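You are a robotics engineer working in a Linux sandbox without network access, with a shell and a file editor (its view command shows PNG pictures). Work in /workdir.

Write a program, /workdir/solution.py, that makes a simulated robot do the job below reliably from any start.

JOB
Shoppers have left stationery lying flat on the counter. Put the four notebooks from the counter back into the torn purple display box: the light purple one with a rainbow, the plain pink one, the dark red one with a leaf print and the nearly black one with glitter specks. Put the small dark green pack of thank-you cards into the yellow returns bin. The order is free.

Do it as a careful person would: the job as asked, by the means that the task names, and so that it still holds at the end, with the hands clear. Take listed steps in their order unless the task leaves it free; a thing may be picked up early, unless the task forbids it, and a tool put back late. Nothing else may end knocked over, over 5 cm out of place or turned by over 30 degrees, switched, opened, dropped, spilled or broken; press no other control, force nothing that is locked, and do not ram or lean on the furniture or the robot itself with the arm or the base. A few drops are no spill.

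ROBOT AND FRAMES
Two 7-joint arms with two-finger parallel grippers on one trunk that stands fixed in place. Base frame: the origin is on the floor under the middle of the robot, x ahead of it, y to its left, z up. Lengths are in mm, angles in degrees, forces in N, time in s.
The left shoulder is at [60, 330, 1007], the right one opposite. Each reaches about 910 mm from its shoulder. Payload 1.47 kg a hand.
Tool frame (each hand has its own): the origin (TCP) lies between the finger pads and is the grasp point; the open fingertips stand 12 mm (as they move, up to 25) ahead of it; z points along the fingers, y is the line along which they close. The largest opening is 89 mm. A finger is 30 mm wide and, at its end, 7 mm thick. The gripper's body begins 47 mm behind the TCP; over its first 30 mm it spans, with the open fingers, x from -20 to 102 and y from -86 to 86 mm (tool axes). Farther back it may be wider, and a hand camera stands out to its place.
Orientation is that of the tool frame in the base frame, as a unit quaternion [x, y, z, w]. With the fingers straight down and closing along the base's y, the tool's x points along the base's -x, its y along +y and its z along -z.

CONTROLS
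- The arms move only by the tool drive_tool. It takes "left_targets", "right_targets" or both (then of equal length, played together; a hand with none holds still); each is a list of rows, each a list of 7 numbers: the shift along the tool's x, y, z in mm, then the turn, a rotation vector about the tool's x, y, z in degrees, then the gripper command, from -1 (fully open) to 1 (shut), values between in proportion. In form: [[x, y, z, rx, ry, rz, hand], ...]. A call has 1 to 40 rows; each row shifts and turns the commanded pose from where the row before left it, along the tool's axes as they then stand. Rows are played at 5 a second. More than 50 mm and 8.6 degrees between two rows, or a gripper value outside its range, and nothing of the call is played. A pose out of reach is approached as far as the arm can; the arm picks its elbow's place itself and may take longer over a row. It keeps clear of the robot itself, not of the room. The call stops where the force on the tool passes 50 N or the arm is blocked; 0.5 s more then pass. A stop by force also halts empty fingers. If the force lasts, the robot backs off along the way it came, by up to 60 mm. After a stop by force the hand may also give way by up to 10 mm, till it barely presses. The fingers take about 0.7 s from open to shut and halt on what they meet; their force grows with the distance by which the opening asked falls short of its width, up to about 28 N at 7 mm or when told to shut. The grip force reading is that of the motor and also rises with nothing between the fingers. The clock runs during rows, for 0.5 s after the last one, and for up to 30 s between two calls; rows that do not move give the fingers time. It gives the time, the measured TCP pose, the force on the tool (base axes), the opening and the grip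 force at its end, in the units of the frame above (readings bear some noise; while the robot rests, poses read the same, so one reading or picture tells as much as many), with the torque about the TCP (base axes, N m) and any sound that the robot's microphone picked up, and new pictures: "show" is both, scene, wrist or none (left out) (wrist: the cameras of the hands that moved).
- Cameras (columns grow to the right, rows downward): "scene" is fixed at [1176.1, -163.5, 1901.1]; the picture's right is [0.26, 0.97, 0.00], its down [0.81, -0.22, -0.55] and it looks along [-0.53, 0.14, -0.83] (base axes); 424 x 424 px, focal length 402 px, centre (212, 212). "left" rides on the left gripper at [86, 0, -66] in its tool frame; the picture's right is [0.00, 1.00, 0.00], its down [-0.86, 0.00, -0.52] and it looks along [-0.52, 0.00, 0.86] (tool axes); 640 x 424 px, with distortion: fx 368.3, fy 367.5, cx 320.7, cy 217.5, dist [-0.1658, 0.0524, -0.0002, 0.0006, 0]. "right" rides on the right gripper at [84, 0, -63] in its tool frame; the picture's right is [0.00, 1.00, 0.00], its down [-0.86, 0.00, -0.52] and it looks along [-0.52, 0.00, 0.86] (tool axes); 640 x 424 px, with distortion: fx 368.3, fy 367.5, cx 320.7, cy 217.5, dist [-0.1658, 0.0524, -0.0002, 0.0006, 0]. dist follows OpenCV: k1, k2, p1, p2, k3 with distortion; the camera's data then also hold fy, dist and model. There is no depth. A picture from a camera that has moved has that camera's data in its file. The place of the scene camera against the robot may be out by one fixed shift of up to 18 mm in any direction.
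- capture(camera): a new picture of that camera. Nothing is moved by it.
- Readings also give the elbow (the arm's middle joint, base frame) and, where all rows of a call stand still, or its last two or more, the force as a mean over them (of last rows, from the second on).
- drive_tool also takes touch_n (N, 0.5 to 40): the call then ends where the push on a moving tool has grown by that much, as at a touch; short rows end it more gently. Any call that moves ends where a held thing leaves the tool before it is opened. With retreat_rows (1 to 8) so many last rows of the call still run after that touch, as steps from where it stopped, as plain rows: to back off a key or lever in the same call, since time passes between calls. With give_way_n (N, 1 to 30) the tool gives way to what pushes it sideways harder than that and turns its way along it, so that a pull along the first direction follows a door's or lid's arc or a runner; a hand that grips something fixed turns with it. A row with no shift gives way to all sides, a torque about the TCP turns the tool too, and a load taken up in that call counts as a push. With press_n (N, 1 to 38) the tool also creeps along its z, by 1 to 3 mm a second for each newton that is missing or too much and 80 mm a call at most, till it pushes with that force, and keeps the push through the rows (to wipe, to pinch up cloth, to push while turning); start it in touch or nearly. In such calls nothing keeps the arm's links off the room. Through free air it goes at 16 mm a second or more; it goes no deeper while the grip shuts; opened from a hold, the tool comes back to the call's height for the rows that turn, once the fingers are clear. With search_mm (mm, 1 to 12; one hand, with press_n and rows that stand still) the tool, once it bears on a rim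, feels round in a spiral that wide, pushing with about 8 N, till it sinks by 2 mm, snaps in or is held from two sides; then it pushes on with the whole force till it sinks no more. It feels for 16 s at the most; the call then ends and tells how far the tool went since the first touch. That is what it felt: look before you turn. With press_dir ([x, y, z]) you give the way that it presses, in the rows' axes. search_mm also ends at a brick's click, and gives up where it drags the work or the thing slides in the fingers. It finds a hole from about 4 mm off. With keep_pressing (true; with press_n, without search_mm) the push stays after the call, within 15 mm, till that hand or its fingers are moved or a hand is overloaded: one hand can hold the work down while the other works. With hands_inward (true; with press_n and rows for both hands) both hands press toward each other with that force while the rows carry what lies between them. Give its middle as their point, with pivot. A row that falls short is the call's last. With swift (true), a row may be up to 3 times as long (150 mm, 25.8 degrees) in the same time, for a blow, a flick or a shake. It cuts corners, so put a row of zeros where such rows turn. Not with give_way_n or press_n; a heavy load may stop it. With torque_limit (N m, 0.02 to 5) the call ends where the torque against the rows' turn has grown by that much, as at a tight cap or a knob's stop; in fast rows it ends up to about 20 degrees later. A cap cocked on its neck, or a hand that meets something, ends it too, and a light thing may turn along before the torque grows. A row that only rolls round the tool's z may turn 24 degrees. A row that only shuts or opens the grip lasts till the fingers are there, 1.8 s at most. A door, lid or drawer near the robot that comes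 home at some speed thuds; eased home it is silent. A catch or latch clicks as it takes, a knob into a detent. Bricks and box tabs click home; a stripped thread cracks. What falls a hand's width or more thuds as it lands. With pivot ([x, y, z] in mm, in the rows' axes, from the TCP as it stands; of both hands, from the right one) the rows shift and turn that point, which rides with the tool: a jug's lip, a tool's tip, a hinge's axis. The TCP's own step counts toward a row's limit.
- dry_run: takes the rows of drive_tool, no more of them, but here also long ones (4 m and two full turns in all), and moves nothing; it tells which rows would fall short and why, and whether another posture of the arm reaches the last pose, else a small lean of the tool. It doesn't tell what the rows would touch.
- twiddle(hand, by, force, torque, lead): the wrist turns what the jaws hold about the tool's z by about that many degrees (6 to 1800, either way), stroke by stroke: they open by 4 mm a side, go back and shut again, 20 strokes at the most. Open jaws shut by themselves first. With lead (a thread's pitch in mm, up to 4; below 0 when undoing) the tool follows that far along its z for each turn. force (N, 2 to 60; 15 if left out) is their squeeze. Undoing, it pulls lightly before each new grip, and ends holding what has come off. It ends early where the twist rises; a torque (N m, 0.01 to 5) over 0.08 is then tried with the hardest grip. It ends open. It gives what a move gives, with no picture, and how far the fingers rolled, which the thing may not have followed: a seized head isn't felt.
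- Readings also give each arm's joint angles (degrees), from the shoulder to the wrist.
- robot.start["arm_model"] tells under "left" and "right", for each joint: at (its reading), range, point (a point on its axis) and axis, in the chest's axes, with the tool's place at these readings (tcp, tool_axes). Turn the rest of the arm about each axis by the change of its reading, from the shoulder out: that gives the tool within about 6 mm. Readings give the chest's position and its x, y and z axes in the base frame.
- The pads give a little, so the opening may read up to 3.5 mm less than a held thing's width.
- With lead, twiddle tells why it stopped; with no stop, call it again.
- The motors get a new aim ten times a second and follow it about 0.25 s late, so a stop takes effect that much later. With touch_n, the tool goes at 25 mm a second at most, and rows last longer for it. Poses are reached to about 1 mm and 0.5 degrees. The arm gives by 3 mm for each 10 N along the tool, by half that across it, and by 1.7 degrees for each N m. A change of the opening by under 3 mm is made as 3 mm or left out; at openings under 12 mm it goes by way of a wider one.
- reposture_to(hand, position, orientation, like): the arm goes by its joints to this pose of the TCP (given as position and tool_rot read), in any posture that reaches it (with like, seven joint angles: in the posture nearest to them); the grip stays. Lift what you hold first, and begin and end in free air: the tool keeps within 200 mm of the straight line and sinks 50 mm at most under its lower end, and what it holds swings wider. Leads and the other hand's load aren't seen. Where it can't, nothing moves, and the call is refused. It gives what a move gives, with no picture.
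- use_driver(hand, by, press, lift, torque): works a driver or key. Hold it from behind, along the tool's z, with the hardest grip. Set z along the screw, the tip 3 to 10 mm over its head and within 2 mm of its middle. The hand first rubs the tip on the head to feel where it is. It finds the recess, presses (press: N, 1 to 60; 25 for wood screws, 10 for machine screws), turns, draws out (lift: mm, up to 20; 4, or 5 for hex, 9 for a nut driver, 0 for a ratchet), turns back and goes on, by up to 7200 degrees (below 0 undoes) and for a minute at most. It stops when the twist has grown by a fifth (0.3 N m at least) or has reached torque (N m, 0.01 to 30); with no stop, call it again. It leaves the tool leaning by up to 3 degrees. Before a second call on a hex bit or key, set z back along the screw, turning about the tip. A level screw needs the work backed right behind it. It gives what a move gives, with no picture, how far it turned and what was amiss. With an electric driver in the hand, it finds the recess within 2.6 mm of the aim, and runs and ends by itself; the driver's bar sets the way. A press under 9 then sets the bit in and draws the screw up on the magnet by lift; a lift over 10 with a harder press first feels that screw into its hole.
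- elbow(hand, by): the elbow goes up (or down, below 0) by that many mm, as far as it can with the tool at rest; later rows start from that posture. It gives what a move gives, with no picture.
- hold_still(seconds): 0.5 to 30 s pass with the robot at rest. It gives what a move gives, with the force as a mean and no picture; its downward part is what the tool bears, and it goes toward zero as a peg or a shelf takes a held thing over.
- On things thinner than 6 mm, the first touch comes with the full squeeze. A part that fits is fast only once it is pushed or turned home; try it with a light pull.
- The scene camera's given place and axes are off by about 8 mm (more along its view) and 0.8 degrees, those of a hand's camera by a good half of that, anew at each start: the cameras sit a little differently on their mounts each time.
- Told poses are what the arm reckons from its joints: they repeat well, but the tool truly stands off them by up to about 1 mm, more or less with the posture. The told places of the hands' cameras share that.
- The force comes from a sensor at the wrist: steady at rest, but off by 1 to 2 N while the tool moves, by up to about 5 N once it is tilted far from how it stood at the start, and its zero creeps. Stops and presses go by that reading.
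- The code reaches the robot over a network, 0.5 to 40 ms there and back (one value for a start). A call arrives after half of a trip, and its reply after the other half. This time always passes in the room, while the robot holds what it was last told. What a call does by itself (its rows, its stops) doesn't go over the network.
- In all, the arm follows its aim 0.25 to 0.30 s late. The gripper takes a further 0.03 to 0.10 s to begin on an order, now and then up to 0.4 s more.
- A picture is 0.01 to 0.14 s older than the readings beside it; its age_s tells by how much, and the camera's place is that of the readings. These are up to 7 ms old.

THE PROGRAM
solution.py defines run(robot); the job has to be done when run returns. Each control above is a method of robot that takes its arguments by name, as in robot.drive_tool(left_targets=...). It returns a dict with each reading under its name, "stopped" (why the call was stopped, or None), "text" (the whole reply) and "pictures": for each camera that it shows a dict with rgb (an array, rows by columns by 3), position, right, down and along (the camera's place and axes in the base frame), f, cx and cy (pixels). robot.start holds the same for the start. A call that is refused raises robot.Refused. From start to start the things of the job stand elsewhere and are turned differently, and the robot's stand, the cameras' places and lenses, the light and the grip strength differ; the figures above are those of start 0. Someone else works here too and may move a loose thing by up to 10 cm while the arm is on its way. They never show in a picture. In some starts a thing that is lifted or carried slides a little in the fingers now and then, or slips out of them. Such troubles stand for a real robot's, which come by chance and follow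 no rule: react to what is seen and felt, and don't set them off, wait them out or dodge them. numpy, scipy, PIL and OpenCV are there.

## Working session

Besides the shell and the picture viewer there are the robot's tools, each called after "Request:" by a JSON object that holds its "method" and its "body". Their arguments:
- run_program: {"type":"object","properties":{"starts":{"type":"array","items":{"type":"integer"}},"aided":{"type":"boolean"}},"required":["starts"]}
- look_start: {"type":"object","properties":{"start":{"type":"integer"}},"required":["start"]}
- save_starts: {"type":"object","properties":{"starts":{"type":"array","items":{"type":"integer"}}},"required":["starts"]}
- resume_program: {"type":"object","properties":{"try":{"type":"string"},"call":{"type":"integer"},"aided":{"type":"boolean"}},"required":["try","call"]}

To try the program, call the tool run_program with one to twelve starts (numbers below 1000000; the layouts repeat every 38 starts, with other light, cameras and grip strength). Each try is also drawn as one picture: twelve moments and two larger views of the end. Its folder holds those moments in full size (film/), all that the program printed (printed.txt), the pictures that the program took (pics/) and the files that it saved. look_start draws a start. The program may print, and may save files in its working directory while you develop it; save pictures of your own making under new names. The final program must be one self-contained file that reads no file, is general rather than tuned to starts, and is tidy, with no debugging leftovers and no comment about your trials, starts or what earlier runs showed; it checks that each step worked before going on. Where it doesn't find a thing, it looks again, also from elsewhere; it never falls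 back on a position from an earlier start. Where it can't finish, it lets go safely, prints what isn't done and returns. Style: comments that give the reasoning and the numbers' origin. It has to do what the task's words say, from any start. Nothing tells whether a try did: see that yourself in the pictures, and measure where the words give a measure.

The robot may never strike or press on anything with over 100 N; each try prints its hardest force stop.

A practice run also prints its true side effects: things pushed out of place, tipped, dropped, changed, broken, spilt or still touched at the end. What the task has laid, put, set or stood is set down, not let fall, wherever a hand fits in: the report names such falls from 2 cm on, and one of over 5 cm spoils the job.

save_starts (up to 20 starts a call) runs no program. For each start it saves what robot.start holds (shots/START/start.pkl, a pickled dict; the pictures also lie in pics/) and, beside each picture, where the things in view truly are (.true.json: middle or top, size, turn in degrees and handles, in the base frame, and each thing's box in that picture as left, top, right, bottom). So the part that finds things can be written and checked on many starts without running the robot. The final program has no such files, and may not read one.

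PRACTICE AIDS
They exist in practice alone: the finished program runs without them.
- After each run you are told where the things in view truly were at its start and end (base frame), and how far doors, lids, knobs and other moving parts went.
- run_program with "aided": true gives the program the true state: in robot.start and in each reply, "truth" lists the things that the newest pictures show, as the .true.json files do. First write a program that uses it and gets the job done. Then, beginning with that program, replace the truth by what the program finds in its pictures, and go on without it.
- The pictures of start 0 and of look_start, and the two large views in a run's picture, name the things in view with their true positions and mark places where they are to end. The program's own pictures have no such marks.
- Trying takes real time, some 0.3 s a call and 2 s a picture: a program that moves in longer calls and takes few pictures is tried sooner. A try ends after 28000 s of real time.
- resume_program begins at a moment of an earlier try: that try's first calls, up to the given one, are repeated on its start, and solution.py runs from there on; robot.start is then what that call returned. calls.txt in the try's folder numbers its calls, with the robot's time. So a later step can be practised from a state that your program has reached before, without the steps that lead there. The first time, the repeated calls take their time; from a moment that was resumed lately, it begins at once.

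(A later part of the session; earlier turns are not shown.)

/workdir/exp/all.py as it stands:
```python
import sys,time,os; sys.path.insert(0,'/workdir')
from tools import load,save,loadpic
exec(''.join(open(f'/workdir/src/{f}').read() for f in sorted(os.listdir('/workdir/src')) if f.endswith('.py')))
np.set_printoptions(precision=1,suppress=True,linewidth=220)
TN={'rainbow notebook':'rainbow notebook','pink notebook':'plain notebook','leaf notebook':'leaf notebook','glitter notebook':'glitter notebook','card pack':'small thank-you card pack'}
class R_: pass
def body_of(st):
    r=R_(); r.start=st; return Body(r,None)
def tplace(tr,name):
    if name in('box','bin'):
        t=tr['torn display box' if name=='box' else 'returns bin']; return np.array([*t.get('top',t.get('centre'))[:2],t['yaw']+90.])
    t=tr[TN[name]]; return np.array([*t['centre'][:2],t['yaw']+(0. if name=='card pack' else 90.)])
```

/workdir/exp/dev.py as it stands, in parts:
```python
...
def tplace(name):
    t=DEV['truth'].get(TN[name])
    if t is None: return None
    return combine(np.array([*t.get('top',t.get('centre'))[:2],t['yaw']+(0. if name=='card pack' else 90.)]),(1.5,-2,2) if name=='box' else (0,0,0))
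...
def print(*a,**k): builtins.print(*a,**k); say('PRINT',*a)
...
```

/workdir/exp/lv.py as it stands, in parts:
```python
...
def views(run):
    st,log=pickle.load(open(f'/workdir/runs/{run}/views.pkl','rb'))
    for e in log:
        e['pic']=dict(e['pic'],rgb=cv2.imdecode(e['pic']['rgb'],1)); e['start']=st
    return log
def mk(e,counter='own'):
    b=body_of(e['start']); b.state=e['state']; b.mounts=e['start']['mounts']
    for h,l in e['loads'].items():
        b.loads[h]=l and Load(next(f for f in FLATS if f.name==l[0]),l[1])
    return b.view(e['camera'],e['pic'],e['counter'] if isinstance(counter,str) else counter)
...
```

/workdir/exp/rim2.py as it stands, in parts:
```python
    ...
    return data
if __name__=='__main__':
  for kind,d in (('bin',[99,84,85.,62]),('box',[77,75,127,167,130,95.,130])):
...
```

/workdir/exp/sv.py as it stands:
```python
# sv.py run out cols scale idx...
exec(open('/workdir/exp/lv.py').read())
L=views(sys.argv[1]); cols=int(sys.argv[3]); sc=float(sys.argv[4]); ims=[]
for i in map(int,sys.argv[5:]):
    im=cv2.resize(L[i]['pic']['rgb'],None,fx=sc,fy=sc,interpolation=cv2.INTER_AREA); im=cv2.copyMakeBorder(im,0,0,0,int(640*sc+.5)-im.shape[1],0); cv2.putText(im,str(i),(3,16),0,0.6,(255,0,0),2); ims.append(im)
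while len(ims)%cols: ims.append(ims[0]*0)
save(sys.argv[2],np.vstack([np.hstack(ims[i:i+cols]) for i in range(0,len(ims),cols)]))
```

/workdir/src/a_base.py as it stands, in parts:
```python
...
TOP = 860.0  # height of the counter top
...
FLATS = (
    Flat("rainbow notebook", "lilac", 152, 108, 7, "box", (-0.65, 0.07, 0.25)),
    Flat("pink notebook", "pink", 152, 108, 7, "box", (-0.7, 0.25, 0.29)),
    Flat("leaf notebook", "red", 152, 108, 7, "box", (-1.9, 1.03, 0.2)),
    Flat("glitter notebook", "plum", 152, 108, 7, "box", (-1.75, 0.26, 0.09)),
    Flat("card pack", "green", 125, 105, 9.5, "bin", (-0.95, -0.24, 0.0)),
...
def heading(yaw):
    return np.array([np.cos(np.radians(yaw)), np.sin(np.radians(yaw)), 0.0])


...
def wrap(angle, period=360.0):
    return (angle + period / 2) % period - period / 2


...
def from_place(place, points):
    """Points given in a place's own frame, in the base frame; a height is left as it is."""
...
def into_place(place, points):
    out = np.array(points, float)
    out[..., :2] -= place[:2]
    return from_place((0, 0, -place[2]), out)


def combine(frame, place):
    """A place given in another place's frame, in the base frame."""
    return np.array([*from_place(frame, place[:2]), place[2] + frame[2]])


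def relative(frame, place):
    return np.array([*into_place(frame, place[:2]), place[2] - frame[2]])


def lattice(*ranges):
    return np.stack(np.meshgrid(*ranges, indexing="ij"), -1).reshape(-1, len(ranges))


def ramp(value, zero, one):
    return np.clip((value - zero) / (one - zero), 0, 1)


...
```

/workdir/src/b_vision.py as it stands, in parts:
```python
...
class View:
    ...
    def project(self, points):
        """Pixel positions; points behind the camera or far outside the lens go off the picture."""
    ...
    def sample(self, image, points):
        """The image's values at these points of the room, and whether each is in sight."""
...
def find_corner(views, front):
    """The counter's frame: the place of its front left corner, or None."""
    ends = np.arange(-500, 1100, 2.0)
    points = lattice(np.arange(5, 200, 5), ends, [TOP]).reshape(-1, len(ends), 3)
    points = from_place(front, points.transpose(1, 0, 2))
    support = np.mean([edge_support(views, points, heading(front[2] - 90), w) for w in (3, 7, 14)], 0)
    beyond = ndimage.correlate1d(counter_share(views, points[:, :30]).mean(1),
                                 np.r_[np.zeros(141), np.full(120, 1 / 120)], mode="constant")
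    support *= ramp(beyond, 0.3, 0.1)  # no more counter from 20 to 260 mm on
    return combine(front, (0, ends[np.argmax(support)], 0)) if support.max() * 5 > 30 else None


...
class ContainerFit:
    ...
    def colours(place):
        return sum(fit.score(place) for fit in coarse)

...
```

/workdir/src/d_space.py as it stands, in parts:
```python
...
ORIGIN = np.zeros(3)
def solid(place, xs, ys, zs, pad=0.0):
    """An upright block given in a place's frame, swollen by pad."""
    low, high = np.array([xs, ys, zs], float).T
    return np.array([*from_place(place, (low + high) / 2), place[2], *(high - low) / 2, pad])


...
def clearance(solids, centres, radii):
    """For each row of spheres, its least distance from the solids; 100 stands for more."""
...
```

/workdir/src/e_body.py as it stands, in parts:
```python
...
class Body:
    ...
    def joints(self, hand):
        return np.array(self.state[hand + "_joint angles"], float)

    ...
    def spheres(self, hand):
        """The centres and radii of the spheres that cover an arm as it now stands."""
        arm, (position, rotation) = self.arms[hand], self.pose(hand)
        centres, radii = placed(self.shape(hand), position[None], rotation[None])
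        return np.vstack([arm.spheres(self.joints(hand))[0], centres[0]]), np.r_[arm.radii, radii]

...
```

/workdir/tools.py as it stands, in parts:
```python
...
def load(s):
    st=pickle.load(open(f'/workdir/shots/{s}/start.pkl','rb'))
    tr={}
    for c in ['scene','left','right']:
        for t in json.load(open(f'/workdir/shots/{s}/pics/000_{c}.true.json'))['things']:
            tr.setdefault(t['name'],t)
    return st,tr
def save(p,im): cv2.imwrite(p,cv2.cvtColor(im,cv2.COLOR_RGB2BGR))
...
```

View /workdir/o.png

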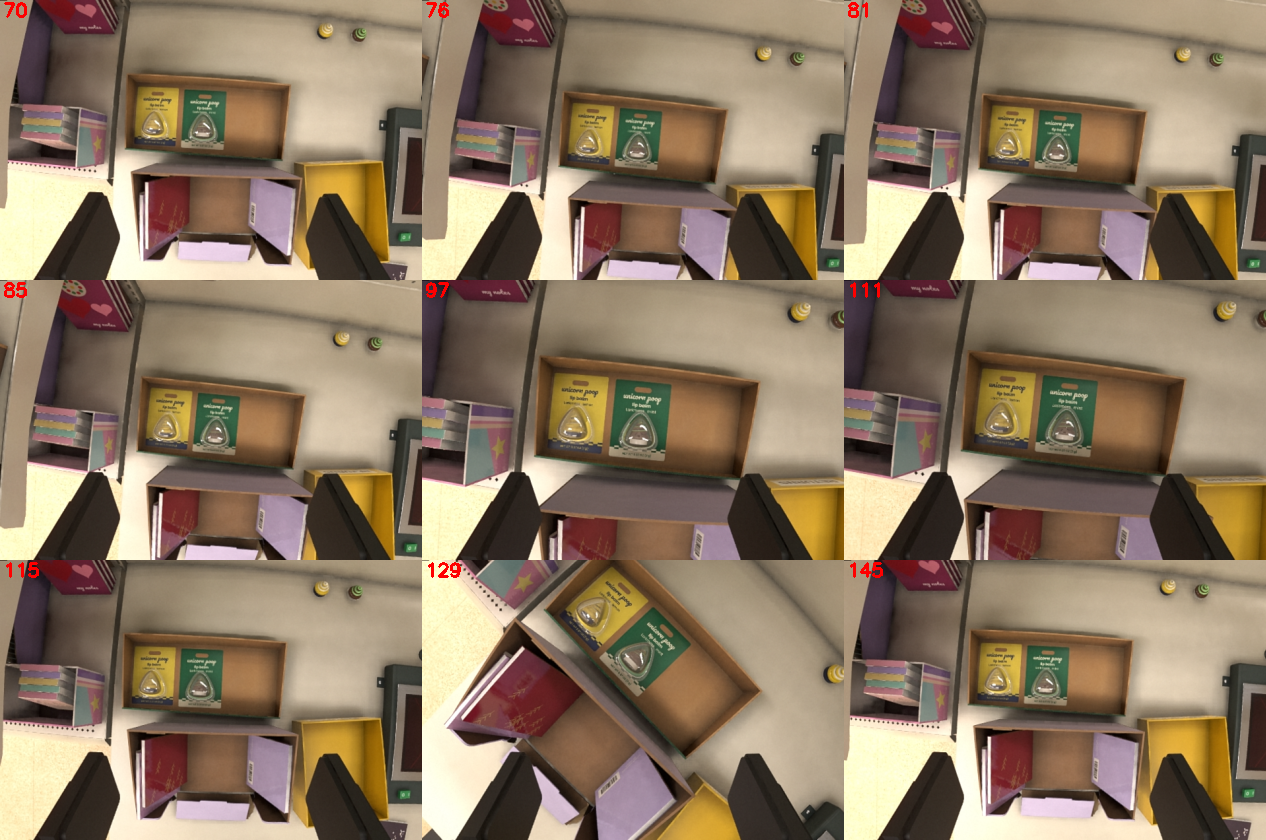

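```bash
cd /workdir; cat > /tmp/r.py <<'EOF'
exec(open('/workdir/exp/lv.py').read())
for n in (1,5,16,21,30):
    st,tr=load(n)
    box=tplace(tr,'box'); yaw=np.round(wrap(box[2],180)/45)*45
    off={16:(286,228)}.get(n%38,(346,220))
    C=combine((box[0],box[1],yaw),(-off[0],off[1],0))
    for k in ('pencil tin tray','sealed pencil tin','memo pad'):
        if k in tr and n in (1,5): t=tr[k]; print(n,k,into_place(C,t.get('centre',t.get('top'))),{a:b for a,b in t.items() if a in('size','yaw')})
L=views('026_start19'); 
for i,e in enumerate(L):
    if e['counter'] is None: continue
    b=body_of(e['start']); b.state=e['state']
    c,r=b.spheres('left'); c=into_place(e['counter'],c)
    d=clearance([solid(ORIGIN,(325, 800), (10, 1200), (0, 1700))],c[:,None],np.zeros(1))-r
    k=np.argmin(d)
    if d[k]<75 and e['camera']=='left': print(i,round(e['state']['clock']),round(d[k]),c[k],r[k],b.joints('left'))
EOF
OMP_NUM_THREADS=1 python3 /tmp/r.py; python3 - <<'EOF'
from PIL import Image
a=Image.open('/workdir/runs/026_start19/film.png').crop((658,660,1000,1000)).resize((640,640))
b=Image.open('/workdir/runs/026_start9/film.png').crop((658,640,1000,980)).resize((640,640))
o=Image.new('RGB',(1280,640)); o.paste(a,(0,0)); o.paste(b,(640,0)); o.save('/workdir/o.png')
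EOF
```

```text
1 pencil tin tray [ 472.  178. 1225.] {'size': [306.0, 252.0, 114.0], 'yaw': -90.0}
1 memo pad [445.  95. 926.] {'size': [80.0, 125.0, 12.0], 'yaw': -90.0}
5 pencil tin tray [ 472.  178. 1225.] {'size': [306.0, 252.0, 114.0], 'yaw': -90.0}
5 sealed pencil tin [ 472.  178. 1184.] {'size': [72.0, 192.0, 23.0], 'yaw': -97.0}
5 memo pad [445.  95. 926.] {'size': [80.0, 125.0, 12.0], 'yaw': -90.0}
5 10 38 [-183.4 -441.6 1006.9] 62.0 [ 26.2 -35.2 -63.4  95.4  -0.6  97.1 -81.6]
6 13 38 [-195.2 -499.7 1006.9] 62.0 [ 41.  -22.3 -47.5 108.7   7.1  65.9 -50.8]
8 16 38 [-204.5 -489.1 1006.9] 62.0 [ 55.7  -5.3 -41.7  98.3  23.1  69.3 -61.4]
10 34 38 [-180.3 -509.  1006.9] 62.0 [ 22.6 -36.2 -36.2 129.3 -20.4  81.8  36.3]
11 38 38 [-187.1 -507.2 1006.9] 62.0 [ 27.  -19.3 -52.6 144.5 -20.4  49.2  30.7]
12 43 38 [-179.6 -510.4 1006.9] 62.0 [ 18.5 -44.5 -35.4 133.2 -24.1  85.8   8.6]
13 43 38 [-179.6 -510.4 1006.9] 62.0 [ 18.5 -44.5 -35.4 133.2 -24.1  85.8   8.6]
14 49 38 [-184.9 -508.3 1006.9] 62.0 [ 24.5 -27.7 -54.  148.3 -28.5  52.3   8.2]
15 56 38 [-183.5 -508.9 1006.9] 62.0 [ 22.8 -55.4 -34.4 137.4 -27.7  92.5 -44.4]
16 58 38 [-188.5 -506.4 1006.9] 62.0 [ 28.7 -34.1 -29.3 131.9 -27.2  93.8 -36.3]
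17 62 38 [-185.4 -507.1 1006.9] 62.0 [ 27.3 -29.  -39.4 151.7 -34.5  68.1 -33.1]
18 66 38 [-184.4 -507.6 1006.9] 62.0 [ 26.2 -39.1 -26.4 135.5 -27.2  95.5 -36.4]
19 71 38 [-173.5 -512.1 1006.9] 62.0 [  11.9  -44.1 -114.4  131.4   18.9  100.1  -44.8]
21 89 38 [-191.2 -504.9 1006.9] 62.0 [ 31.9 -29.  -26.6 121.  -20.2  55.6  14.9]
24 109 38 [-187.1 -507.2 1006.9] 62.0 [ 27.  -17.8 -37.4 108.4  14.8  67.6 -56.5]
26 124 38 [-186.1 -507.7 1006.9] 62.0 [ 25.8 -41.2  -9.9 138.6  -6.7  82.3  19.3]
27 128 38 [-184.3 -508.1 1006.9] 62.0 [ 24.9 -24.1 -13.9 155.2  -7.5  48.4  16.7]
28 135 38 [-174.1 -511.7 1006.9] 62.0 [ 13.6 -52.5 -25.4 140.3 -20.2  89.4 -46.9]
29 137 38 [-184.8 -507.9 1006.9] 62.0 [  25.5  -39.6  -56.1  119.5   -6.2  103.3 -122.5]
30 141 38 [-193.1 -501.  1006.9] 62.0 [ 38.8 -37.9 -31.9 132.7 -27.7  97.  -28.5]
31 144 38 [-182.1 -508.  1006.9] 62.0 [  25.2  -39.8  -56.3  119.5   -6.1  103.4 -122.1]
32 147 38 [-193.3 -501.3 1006.9] 62.0 [ 38.4 -37.5 -31.8 132.7 -27.5  96.9 -28.2]
33 150 38 [-182.6 -507.9 1006.9] 62.0 [  25.3  -39.8  -56.2  119.4   -6.2  103.5 -122.1]
34 153 38 [-193.1 -501.  1006.9] 62.0 [ 38.8 -37.7 -31.8 132.7 -27.6  97.  -28.4]
35 158 38 [-194.5 -502.3 1006.9] 62.0 [ 36.7 -33.2 -42.7 152.7 -35.5  71.8 -25.1]
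36 161 38 [-191.8 -504.2 1006.9] 62.0 [ 33.3 -41.3 -31.  135.1 -29.8  97.6 -33.2]
37 166 38 [-161.9 -513.3 1006.9] 62.0 [  0.3 -34.7  -3.8 134.4 -26.8  99.1 127.1]
38 173 38 [-170.7 -512.3 1006.9] 62.0 [  10.5  -43.9 -113.6  132.8   18.7   99.8  -44.8]
39 203 38 [-190.3 -504.5 1006.9] 62.0 [ 32.7 -29.5 -27.2 121.2 -20.8  55.5  15.5]
41 207 38 [-189.6 -504.9 1006.9] 62.0 [ 31.8 -21.3  -6.8 116.8 -39.2  84.9 128. ]
45 210 38 [-180.  -509.7 1006.9] 62.0 [ 20.6 -24.9 -31.  102.1 -42.9  91.8  75.1]
46 212 38 [-185.8 -507.1 1006.9] 62.0 [ 27.2 -14.2  -6.8  92.9 -30.9 115.  111.3]
47 214 38 [-196.6 -499.8 1006.9] 62.0 [ 40.8  -6.3  13.3  85.7 -29.  111.5 105.8]
48 216 38 [-193.  -502.7 1006.9] 62.0 [ 36.  -32.1   7.6 133.3 -23.   94.  119.8]
49 220 38 [-179.3 -510.3 1006.9] 62.0 [ 18.7 -43.9  -6.8 140.2  -4.5  83.7 109.2]
50 225 38 [-182.9 -509.  1006.9] 62.0 [ 22.7 -30.    1.1 160.1   0.8  49.7 118.4]
51 232 38 [-149.2 -511.9 1006.9] 62.0 [-13.1 -49.4 -14.8 141.9 -11.2  86.8 113.2]
52 236 38 [-152.  -512.8 1006.9] 62.0 [ -8.  -43.5 -16.4 138.7 -11.4  83.9  25.4]
53 240 38 [-152.5 -512.5 1006.9] 62.0 [ -9.6 -32.4 -23.1 159.8 -15.6  51.5  24.2]
54 244 38 [-148.3 -511.7 1006.9] 62.0 [-14.  -44.8 -17.6 139.3 -12.5  84.   19.9]
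55 248 38 [-161.9 -513.3 1006.9] 62.0 [  0.3 -34.8  -3.7 134.6 -27.   99.1 127.4]
56 256 38 [-114.2 -488.  1006.9] 62.0 [-57.5  29.5 -49.6 127.6  39.  128.4 -88.7]
58 285 38 [-145.2 -511.1 1006.9] 62.0 [-16.3 -14.8  24.1 108.  -20.9  68.7  60.8]
66 344 38 [-199.6 -498.5 1006.9] 62.0 [ 42.9  36.   55.4 123.8 -33.8 132.8 -82.6]
68 380 38 [-162.5 -513.3 1006.9] 62.0 [  0.4 -14.3 -15.8 108.3  23.3  69.4 -62.6]
70 383 38 [-169.3 -512.8 1006.9] 62.0 [  7.5   4.7 -12.6  71.2   1.7  73.3  -0.9]
72 387 38 [-171.5 -512.5 1006.9] 62.0 [   9.8   -5.1  -29.8  101.5   33.9   77.6 -120.2]
74 390 38 [-171.5 -512.5 1006.9] 62.0 [  9.8   9.6 -28.9  83.3  32.3  73.7 -64.7]
76 392 38 [-178.9 -510.6 1006.9] 62.0 [ 17.7  17.2 -33.9  57.2  13.1  77.3  -5.7]
78 400 38 [-171.4 -512.5 1006.9] 62.0 [  9.7   7.1 -26.   86.   31.1  72.8 -64.5]
81 402 38 [-176.9 -511.2 1006.9] 62.0 [ 15.6  17.9 -31.1  55.8  12.5  77.6  -5.3]
83 404 38 [-168.3 -512.9 1006.9] 62.0 [  6.4   7.  -24.3  86.1  30.4  72.5 -64.1]
85 407 38 [-174.5 -511.8 1006.9] 62.0 [ 13.   19.2 -29.1  53.7  12.6  78.   -5.1]
89 411 38 [-172.6 -512.3 1006.9] 62.0 [ 10.9   9.  -37.5  70.6 -25.9 109.6  99.3]
90 413 38 [-188.3 -506.6 1006.9] 62.0 [ 28.4   9.6 -26.3  64.5 -16.6 132.  137.9]
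91 415 38 [-204.8 -492.8 1006.9] 62.0 [ 51.   22.7  -9.6  45.2 -19.2 137.1 135.1]
92 417 38 [-208.7 -487.4 1006.9] 62.0 [ 57.9  -1.6   9.3  85.9 -26.8  79.9  60.3]
97 468 38 [-181.2 -508.6 1006.9] 62.0 [ 23.6   8.  -32.9  89.5   6.8  53.   -4.1]
99 473 38 [-166.5 -512.8 1006.9] 62.0 [   7.7    8.4  -36.8   88.2   41.7   81.6 -122.1]
101 475 38 [-162.  -513.2 1006.9] 62.0 [  3.   23.  -28.9  66.   38.5  79.3 -64.2]
105 477 38 [-142.6 -510.8 1006.9] 62.0 [ -17.5   11.8  -58.6   69.8   40.8  116.7 -109. ]
106 479 38 [-154.3 -513.1 1006.9] 62.0 [  -5.1  -16.7  -25.8   94.3   23.4  110.  -102.6]
107 480 38 [-171.5 -511.8 1006.9] 62.0 [  13.    -6.4   -7.2   85.7   29.   111.8 -106.3]
108 482 38 [-183.6 -507.5 1006.9] 62.0 [ 26.4  -1.5  12.   85.5  27.1  80.7 -60.7]
111 505 38 [-171.2 -511.9 1006.9] 62.0 [ 12.7   5.1 -20.6  91.8   2.7  52.2  -1.6]
113 509 38 [-185.2 -506.6 1006.9] 62.0 [ 28.3   6.1 -18.9  90.  -34.4  77.4 118.2]
115 513 38 [-172.7 -511.5 1006.9] 62.0 [ 14.3   3.  -18.5  73.7   1.3  72.1  -0.7]
119 518 38 [-166.3 -512.8 1006.9] 62.0 [  7.5   7.8 -33.3  71.2 -26.7 109.7  99.9]
120 519 38 [-193.7 -500.9 1006.9] 62.0 [ 39.    9.8 -39.   65.5 -15.3 131.3 136.6]
121 522 38 [-205.9 -487.  1006.9] 62.0 [ 58.4  22.  -21.8  47.4 -15.6 135.8 132.2]
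122 525 38 [-210.2 -478.3 1006.9] 62.0 [ 68.5  -1.8  -0.9  85.9 -26.6  80.2  60.4]
129 577 38 [-187.6 -505.2 1006.9] 62.0 [ 31.2   4.7 -21.2  88.8 -25.4  70.5  61.7]
131 580 38 [-190.6 -503.3 1006.9] 62.0 [ 34.9  -7.7 -14.5 104.3 -38.4  80.3 123.8]
133 583 38 [-190.6 -503.3 1006.9] 62.0 [ 34.9  -5.2 -17.3  79.  -28.9  90.6  59.1]
137 585 38 [-178.7 -509.6 1006.9] 62.0 [ 20.8 -25.2 -31.3 102.3 -43.1  91.9  75.2]
138 587 38 [-185.  -506.7 1006.9] 62.0 [ 28.1 -14.4  -7.4  93.1 -31.2 115.2 111.4]
139 589 38 [-195.6 -499.4 1006.9] 62.0 [ 41.5  -7.   12.4  86.3 -28.7 111.1 105.5]
140 592 38 [-200.4 -494.5 1006.9] 62.0 [ 48.6  -1.8  18.5  85.9 -26.1  80.   60.2]
143 614 38 [-186.5 -505.9 1006.9] 62.0 [ 29.8  -1.2 -16.   95.  -27.9  71.1  64.1]
145 616 38 [-177.2 -510.2 1006.9] 62.0 [ 19.2   2.6 -24.   74.    1.6  72.6  -0.7]
147 621 38 [-185.6 -506.4 1006.9] 62.0 [ 28.8  -4.9  -9.1 101.9 -37.5  79.2 122.7]
149 623 38 [-185.3 -506.6 1006.9] 62.0 [ 28.4  -5.  -11.4  79.  -28.3  90.4  58.5]
151 626 38 [-189.1 -504.3 1006.9] 62.0 [ 33.  -20.3  -6.9 115.9 -38.9  84.4 127.4]
153 637 38 [-200.8 -494.  1006.9] 62.0 [ 49.3 -19.2  15.5 128.2 -25.3  55.6  69.2]
160 685 38 [-199.4 -498.6 1006.9] 62.0 [ 42.7  36.3  54.5 122.8 -34.  132.9 -83. ]
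161 713 38 [-170.  -512.7 1006.9] 62.0 [  8.2 -24.9  -9.  120.9  -6.1  53.    4.5]
163 717 38 [-168.4 -512.9 1006.9] 62.0 [  6.5 -21.6  13.1 117.2 -31.9  80.3 122.1]
165 719 38 [-167.4 -513.  1006.9] 62.0 [  5.5 -34.    9.7 134.3 -21.8  93.7 118.8]
166 726 38 [-171.  -512.5 1006.9] 62.0 [  9.8 -14.4 -13.2 119.4  -7.4  92.4 -12.8]
167 731 38 [-170.3 -512.7 1006.9] 62.0 [  8.5  -9.5 -14.3 139.7  -7.6  67.1 -11.7]
168 736 38 [-168.3 -512.9 1006.9] 62.0 [  6.4 -34.9 -12.1 136.4 -20.3  90.6 -45.8]
169 741 38 [-162.5 -513.3 1006.9] 62.0 [  0.4 -34.6  -3.9 134.3 -26.8  99.2 127.3]
170 749 38 [-114.1 -487.9 1006.9] 62.0 [-57.6  28.9 -50.2 128.9  38.9 127.9 -89.1]
172 779 38 [-145.7 -511.3 1006.9] 62.0 [-15.8 -14.4  23.6 107.5 -21.1  69.1  60.9]
```

View /workdir/o.png

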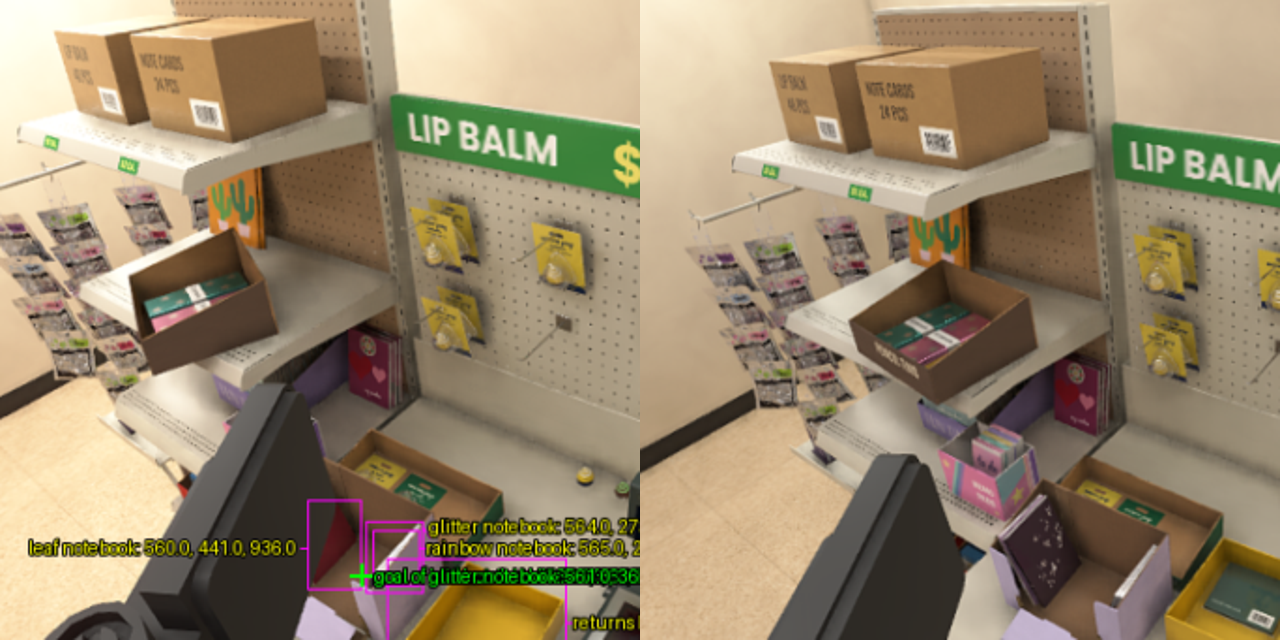

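```bash
cd /workdir; cat > /tmp/r.py <<'EOF'
exec(open('/workdir/exp/lv.py').read())
L=views('026_start19'); 
print(L[80]['counter'])
for i,e in enumerate(L):
    if e['counter'] is None or e['camera']!='left': continue
    b=body_of(e['start']); b.state=e['state']
    c,r=b.spheres('left'); c=into_place(e['counter'],c)
    d=np.linalg.norm(np.maximum(abs(c-(472,178,1225))-(126,153,57),0),axis=1)-r
    k=np.argmin(d)
    if d[k]<75: print(i,round(e['state']['clock']),round(d[k]),c[k],r[k],b.joints('left'))
EOF
OMP_NUM_THREADS=1 python3 /tmp/r.py | head -20; grep -nE "deviates|REFUSED|SOUND" runs/026_start19/log.txt | cut -c1-170 | head;  python3 exp/sv.py 026_start19 o.png 3 0.66 89 90 91 119 120 121 137 138 139
```

```text
[220.6 788.7   0.2]
```

View /workdir/o.png

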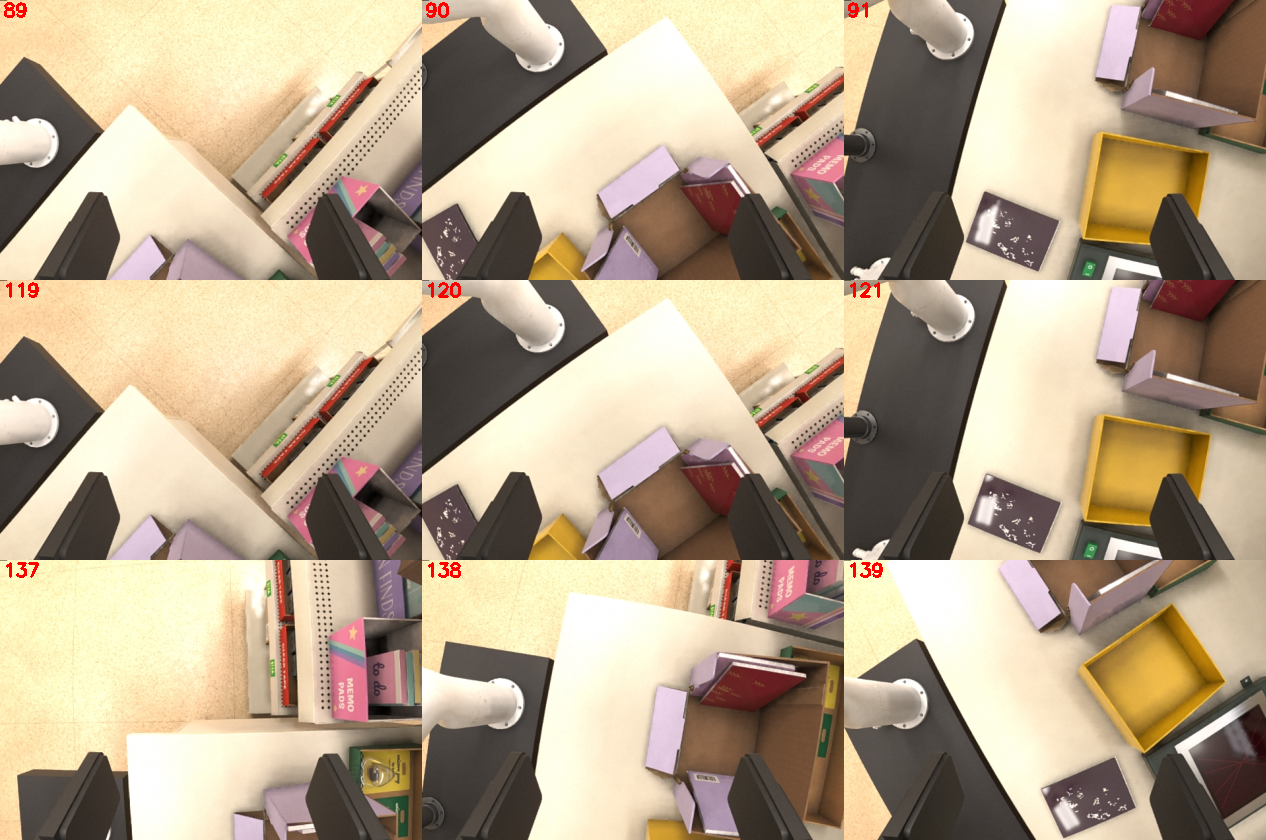

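```bash
cd /workdir; head -4 runs/026_start19/log.txt | cut -c1-170; cat > /tmp/r.py <<'EOF'
exec(open('/workdir/exp/lv.py').read())
L=views('026_start19'); ims=[]
for i in (3,4,5):
    v=mk(L[i]); ims.append(np.vstack([v.cam['rgb'],np.repeat((v.colours['counter']*v.seen*255).astype(np.uint8)[...,None],3,2)]))
save('/workdir/o.png',cv2.resize(np.hstack(ims),None,fx=.66,fy=.66,interpolation=cv2.INTER_AREA))
EOF
OMP_NUM_THREADS=1 python3 /tmp/r.py
```

```text
[0|0] find_counter call 0
[10|9]   begin -> left cost 0 q [ 26.2 -35.2 -63.4  95.4  -0.6  97.1 -81.6] 
[10|10]   find_counter -> [217.6 788.7   0.2] mounts [-0.5 -0.2  5.5] [-0.5  2.8  1.2]
[10|10] find_home box call 9
```

View /workdir/o.png

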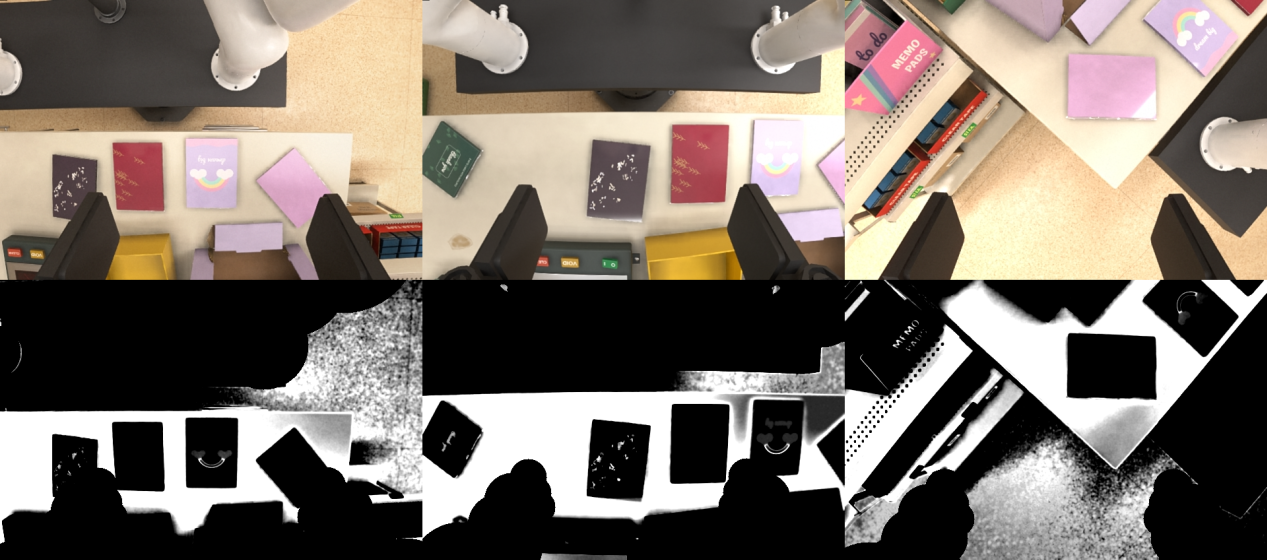

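```bash
cd /workdir; cat > exp/corner.py <<'EOF'
exec(open('/workdir/exp/lv.py').read())
import glob
def edge2(views, points, inward, width):
    total = 0
    for view in views:
        inner, outer = points + inward * width, points - inward * width
        (a, seen_in), (b, seen_out) = view.sample(view.logs, inner), view.sample(view.logs, outer)
        step = ramp(np.linalg.norm(a - b, axis=-1), 0.05, 0.15)
        thing=np.max([view.colours[f.colour] for f in FLATS],0)
        bare = view.sample(view.colours["counter"], inner)[0] * (1 - view.sample(thing, outer)[0])
        total = total + (step * bare * seen_in * seen_out).sum(-1)
    return total
def curves(views,front):
    ends = np.arange(-500, 1100, 2.0)
    points = lattice(np.arange(5, 200, 5), ends, [TOP]).reshape(-1, len(ends), 3)
    points = from_place(front, points.transpose(1, 0, 2))
    side = np.mean([edge2(views, points, heading(front[2] - 90), w) for w in (2, 4, 8)], 0)*5
    line=from_place(front,lattice([0],ends,[TOP]))[:,None]
    e=np.mean([edge2(views,line,heading(front[2]),w) for w in (6,10)],0)/len(views)
    stop=ndimage.correlate1d(e,np.r_[np.full(50,1/50),0,np.full(50,-1/50)],mode='constant')
    return ends,side,stop
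if __name__=='__main__':
  for d in sorted(glob.glob('/workdir/runs/*/views.pkl')):
    run=d.split('/')[-2]
    try: L=views(run)
    except Exception: continue
    if 'mounts' not in L[0]['start'] or len(L)<7 or L[5]['counter'] is None or L[4]['counter'] is not None: continue
    C=L[6]['counter']
    if run=='026_start19': C=np.array([217.6,580,.2])
    out=run
    for vs in ([mk(e) for e in L[1:5]],[mk(L[5])]):
        front=combine(C,(0,-400,0)); ends,side,stop=curves(vs,front); s=side*np.maximum(stop,0); k=np.argmax(s); far=abs(ends-ends[k])>30
        out+='  | %5.0f s %4.0f side %4.0f stop %.2f second %4.0f'%(ends[k]-400,s[k],side[k],stop[k],s[far].max())
    print(out)
EOF
OMP_NUM_THREADS=1 python3 exp/corner.py
```

```text
012_start9  |  -372 s  180 side  211 stop 0.86 second  107  |  -144 s   29 side   46 stop 0.64 second    4
013_start0  |  -130 s   85 side  210 stop 0.40 second   80  |  -132 s   44 side   85 stop 0.52 second   28
013_start1  |  -130 s   52 side  143 stop 0.36 second   24  |  -122 s   26 side   36 stop 0.72 second   26
013_start2  |  -176 s   61 side  154 stop 0.40 second   48  |     0 s  174 side  178 stop 0.98 second   25
013_start4  |  -410 s  199 side  376 stop 0.53 second  136  |    -2 s  189 side  192 stop 0.98 second    6
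014_start0  |  -130 s   81 side  212 stop 0.38 second   76  |  -130 s   37 side   84 stop 0.44 second   27
014_start3  |  -208 s   31 side  155 stop 0.20 second   25  |    -2 s   32 side  107 stop 0.30 second    8
015_start1  |  -130 s   53 side  141 stop 0.38 second   23  |  -122 s   28 side   38 stop 0.74 second   26
015_start15  |  -148 s   82 side  119 stop 0.69 second   37  |  -150 s   32 side   49 stop 0.66 second   15
015_start16  |     2 s  199 side  627 stop 0.32 second   64  |     0 s  104 side  195 stop 0.54 second   42
015_start2  |  -176 s   61 side  155 stop 0.40 second   48  |     0 s  169 side  176 stop 0.96 second   24
015_start4  |  -388 s  199 side  313 stop 0.64 second  139  |    -2 s  187 side  193 stop 0.97 second    6
015_start5  |     0 s  271 side  650 stop 0.42 second   43  |    -2 s  174 side  192 stop 0.90 second   25
021_start12  |  -240 s  160 side  256 stop 0.63 second  145  |    -2 s  181 side  181 stop 1.00 second   69
021_start13  |     4 s  273 side  512 stop 0.53 second   57  |    -2 s   92 side  190 stop 0.48 second   20
021_start14  |    -6 s   84 side  335 stop 0.25 second   46  |    -2 s  104 side  184 stop 0.57 second   12
021_start6  |    -4 s   70 side  265 stop 0.27 second   22  |    -2 s   71 side  184 stop 0.39 second    6
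021_start7  |  -410 s  113 side  370 stop 0.31 second   56  |    -2 s   41 side  151 stop 0.27 second   18
021_start8  |  -160 s   49 side   88 stop 0.55 second   31  |    -2 s   64 side  120 stop 0.53 second    8
026_start10  |    -2 s  177 side  358 stop 0.49 second   46  |    -2 s   95 side  190 stop 0.50 second    9
026_start11  |    10 s   87 side  257 stop 0.34 second   23  |     0 s  103 side  165 stop 0.62 second    6
026_start17  |    -4 s   78 side  231 stop 0.34 second   63  |  -236 s    1 side   26 stop 0.03 second    0
026_start18  |  -168 s  224 side  230 stop 0.97 second  101  |  -170 s   65 side  102 stop 0.64 second   57
026_start19  |    10 s   73 side  290 stop 0.25 second   40  |     6 s  104 side  161 stop 0.65 second   11
026_start9  |  -374 s  182 side  213 stop 0.85 second  107  |  -146 s   28 side   45 stop 0.63 second    4
```

```bash
cd /workdir; python3 - <<'EOF'
s=open('exp/corner.py').read()
i=s.index("if __name__")
s=s[:i]+'''def cases():
  for d in sorted(glob.glob('/workdir/runs/*/views.pkl')):
    run=d.split('/')[-2]
    try: L=views(run)
    except Exception: continue
    if 'mounts' not in L[0]['start'] or len(L)<7 or L[4]['counter'] is not None or run[:3] in('012','013','014') and run[-1] in '0129' and run!='014_start0': continue
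    n=min(i for i,e in enumerate(L) if e['homes'])
    C=L[n]['counter']
    if run=='026_start19': C=np.array([217.6,586,.2])
    k=max(i for i in range(n) if L[i]['counter'] is None or abs(relative(C,L[i]['counter'])[1])>1e-6 and run!='026_start19' or i==5)
    yield run,L,C,k
if __name__=='__main__':
  ims=[]
  for run,L,C,n in cases():
    out=run[4:]
    for vs in [[mk(e) for e in L[1:5]]]+[[mk(e)] for e in L[5:n+1]]:
        front=combine(C,(0,-400,0)); ends,side,stop=curves(vs,front); s=side*np.maximum(stop,0); k=np.argmax(s); far=abs(ends-ends[k])>30
        out+=' | %4.0f s %3.0f (%3.0f %.2f) 2nd %3.0f'%(ends[k]-400,s[k],side[k],stop[k],s[far].max())
    im=vs[0].cam['rgb'].copy()
    for p in vs[0].project(from_place(C,lattice(np.arange(0,200,10),[0],[TOP]))): cv2.circle(im,p.astype(int),3,(255,0,0),-1)
    ims.append(cv2.putText(cv2.resize(im,(256,170),interpolation=cv2.INTER_AREA),run[9:],(3,16),0,.6,(0,0,255),2))
    print(out)
  while len(ims)%5: ims.append(ims[0]*0)
  save('/workdir/o.png',np.vstack([np.hstack(ims[i:i+5]) for i in range(0,len(ims),5)]))
'''
open('exp/corner.py','w').write(s)
EOF
OMP_NUM_THREADS=1 python3 exp/corner.py
```

```text
start4 | -410 s 199 (376 0.53) 2nd 136 |   -2 s 189 (192 0.98) 2nd   6
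start0 | -130 s  81 (212 0.38) 2nd  76 | -130 s  37 ( 84 0.44) 2nd  27
start3 | -208 s  31 (155 0.20) 2nd  25 |   -2 s  32 (107 0.30) 2nd   8
start1 | -130 s  53 (141 0.38) 2nd  23 | -122 s  28 ( 38 0.74) 2nd  26
start15 | -148 s  82 (119 0.69) 2nd  37 | -150 s  32 ( 49 0.66) 2nd  15
start16 |    2 s 199 (627 0.32) 2nd  64 |    0 s 104 (195 0.54) 2nd  42
start2 | -176 s  61 (155 0.40) 2nd  48 |    0 s 169 (176 0.96) 2nd  24
start4 | -388 s 199 (313 0.64) 2nd 139 |   -2 s 187 (193 0.97) 2nd   6
start5 |    0 s 271 (650 0.42) 2nd  43 |   -2 s 174 (192 0.90) 2nd  25
start12 | -240 s 160 (256 0.63) 2nd 145 |   -2 s 181 (181 1.00) 2nd  69
start13 |    4 s 273 (512 0.53) 2nd  57 |   -2 s  92 (190 0.48) 2nd  20
start14 |   -6 s  84 (335 0.25) 2nd  46 |   -2 s 104 (184 0.57) 2nd  12
start6 |   -4 s  70 (265 0.27) 2nd  22 |   -2 s  71 (184 0.39) 2nd   6
start7 | -410 s 113 (370 0.31) 2nd  56 |   -2 s  41 (151 0.27) 2nd  18
start8 | -160 s  49 ( 88 0.55) 2nd  31 |   -2 s  64 (120 0.53) 2nd   8
start10 |   -2 s 177 (358 0.49) 2nd  46 |   -2 s  95 (190 0.50) 2nd   9
start11 |   10 s  87 (257 0.34) 2nd  23 |    0 s 103 (165 0.62) 2nd   6
start17 |   -4 s  78 (231 0.34) 2nd  63 | -236 s   1 ( 26 0.03) 2nd   0
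start18 | -168 s 224 (230 0.97) 2nd 101 | -170 s  65 (102 0.64) 2nd  57
start19 |    4 s  73 (290 0.25) 2nd  41 |    0 s 104 (161 0.65) 2nd  11
start9 | -374 s 182 (213 0.85) 2nd 107 | -146 s  28 ( 45 0.63) 2nd   4
```

View /workdir/o.png

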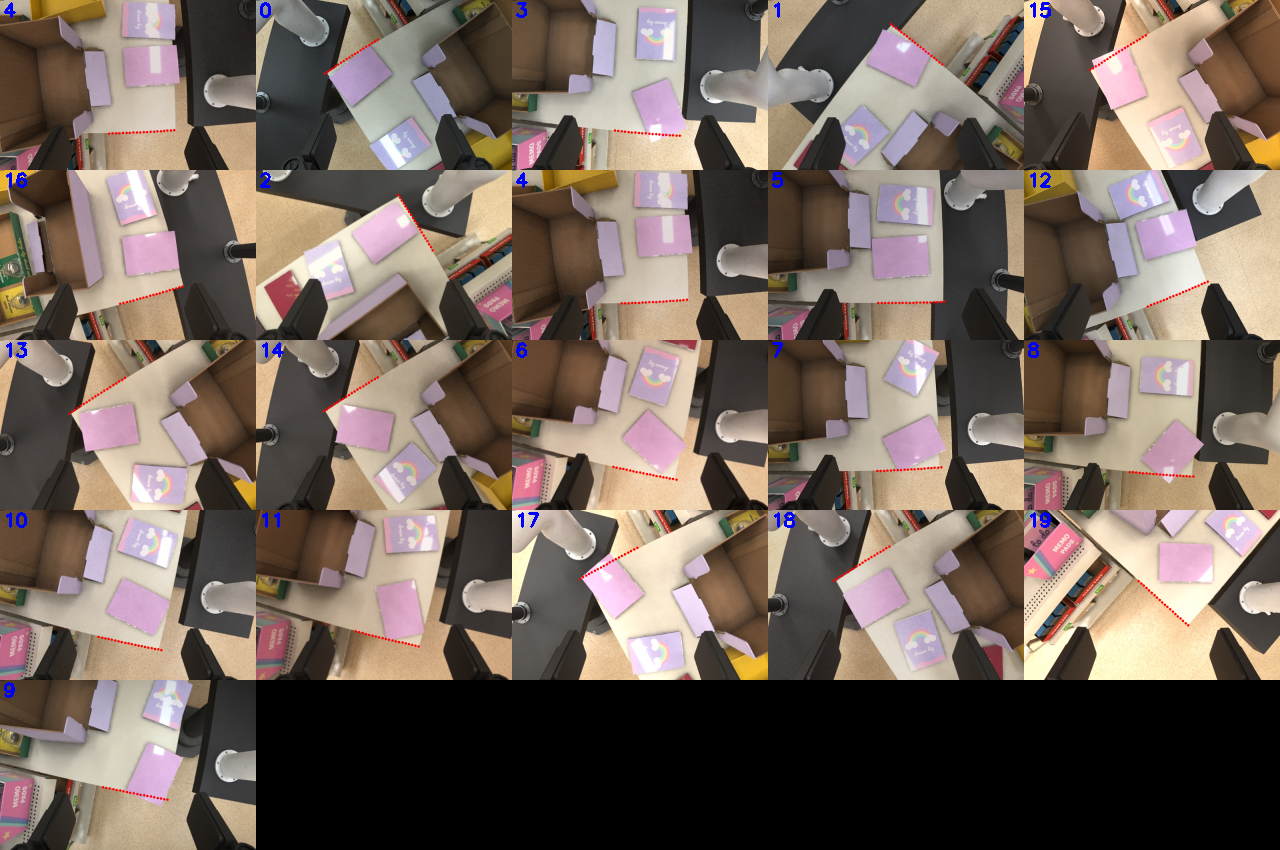

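```bash
cd /workdir; cat > /tmp/r.py <<'EOF'
__name__='x'
exec(open('/workdir/exp/corner.py').read())
for run,L,C,n in cases():
    if run[-2:] not in ('19','17','15','t2','12','t7','18'): continue
    v=mk(L[5]); out=run[4:]
    for xs,ys in (((20,190),(-300,-10)),((10,150),(25,110)),((10,150),(110,250))):
        p=from_place(C,lattice(np.arange(*xs,3),np.arange(*ys,3),[TOP]))
        rgb,s=v.sample(v.cam['rgb'].astype(np.float32),p); lg=v.sample(v.logs,p)[0]; k=(s>.99)&(rgb.min(1)>90)
        if ys[0]<0: k&=v.sample(v.colours['counter'],p)[0]>.3
        if k.sum()<20: out+=' | -'; continue
        b=(lg[:,2]-lg[:,1])[k]; r=(lg[:,0]-lg[:,1])[k]
        out+=' | %s r %.2f b %.2f..%.2f c %.2f'%(np.median(rgb[k],0).astype(int),np.median(r),*np.percentile(b,(15,85)),v.sample(v.colours['counter'],p)[0][k].mean())
    print(out)
EOF
OMP_NUM_THREADS=1 python3 /tmp/r.py
```

```text
start15 | [240 210 178] r -0.01 b -0.00..0.04 c 0.95 | [253 210 165] r 0.04 b -0.08..-0.06 c 0.71 | -
start2 | [203 194 172] r -0.00 b -0.00..0.07 c 0.92 | - | -
start12 | [205 205 196] r -0.00 b -0.00..0.02 c 0.95 | [227 209 181] r 0.08 b -0.11..-0.08 c 0.29 | [237 218 187] r 0.08 b -0.12..-0.10 c 0.19
start7 | [192 182 163] r -0.00 b -0.01..0.02 c 0.97 | [217 189 154] r 0.08 b -0.10..-0.08 c 0.34 | [221 192 155] r 0.08 b -0.11..-0.09 c 0.23
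start17 | [249 233 206] r -0.00 b -0.01..0.02 c 0.97 | [254 237 194] r -0.01 b -0.09..-0.06 c 0.67 | [251 242 193] r -0.04 b -0.11..0.09 c 0.36
start18 | [211 199 185] r -0.01 b 0.00..0.05 c 0.95 | [222 200 170] r 0.03 b -0.07..-0.05 c 0.83 | -
start19 | [253 236 208] r -0.01 b 0.00..0.04 c 0.92 | [254 229 184] r 0.02 b -0.10..-0.06 c 0.63 | [254 248 202] r -0.06 b -0.08..-0.04 c 0.71
```

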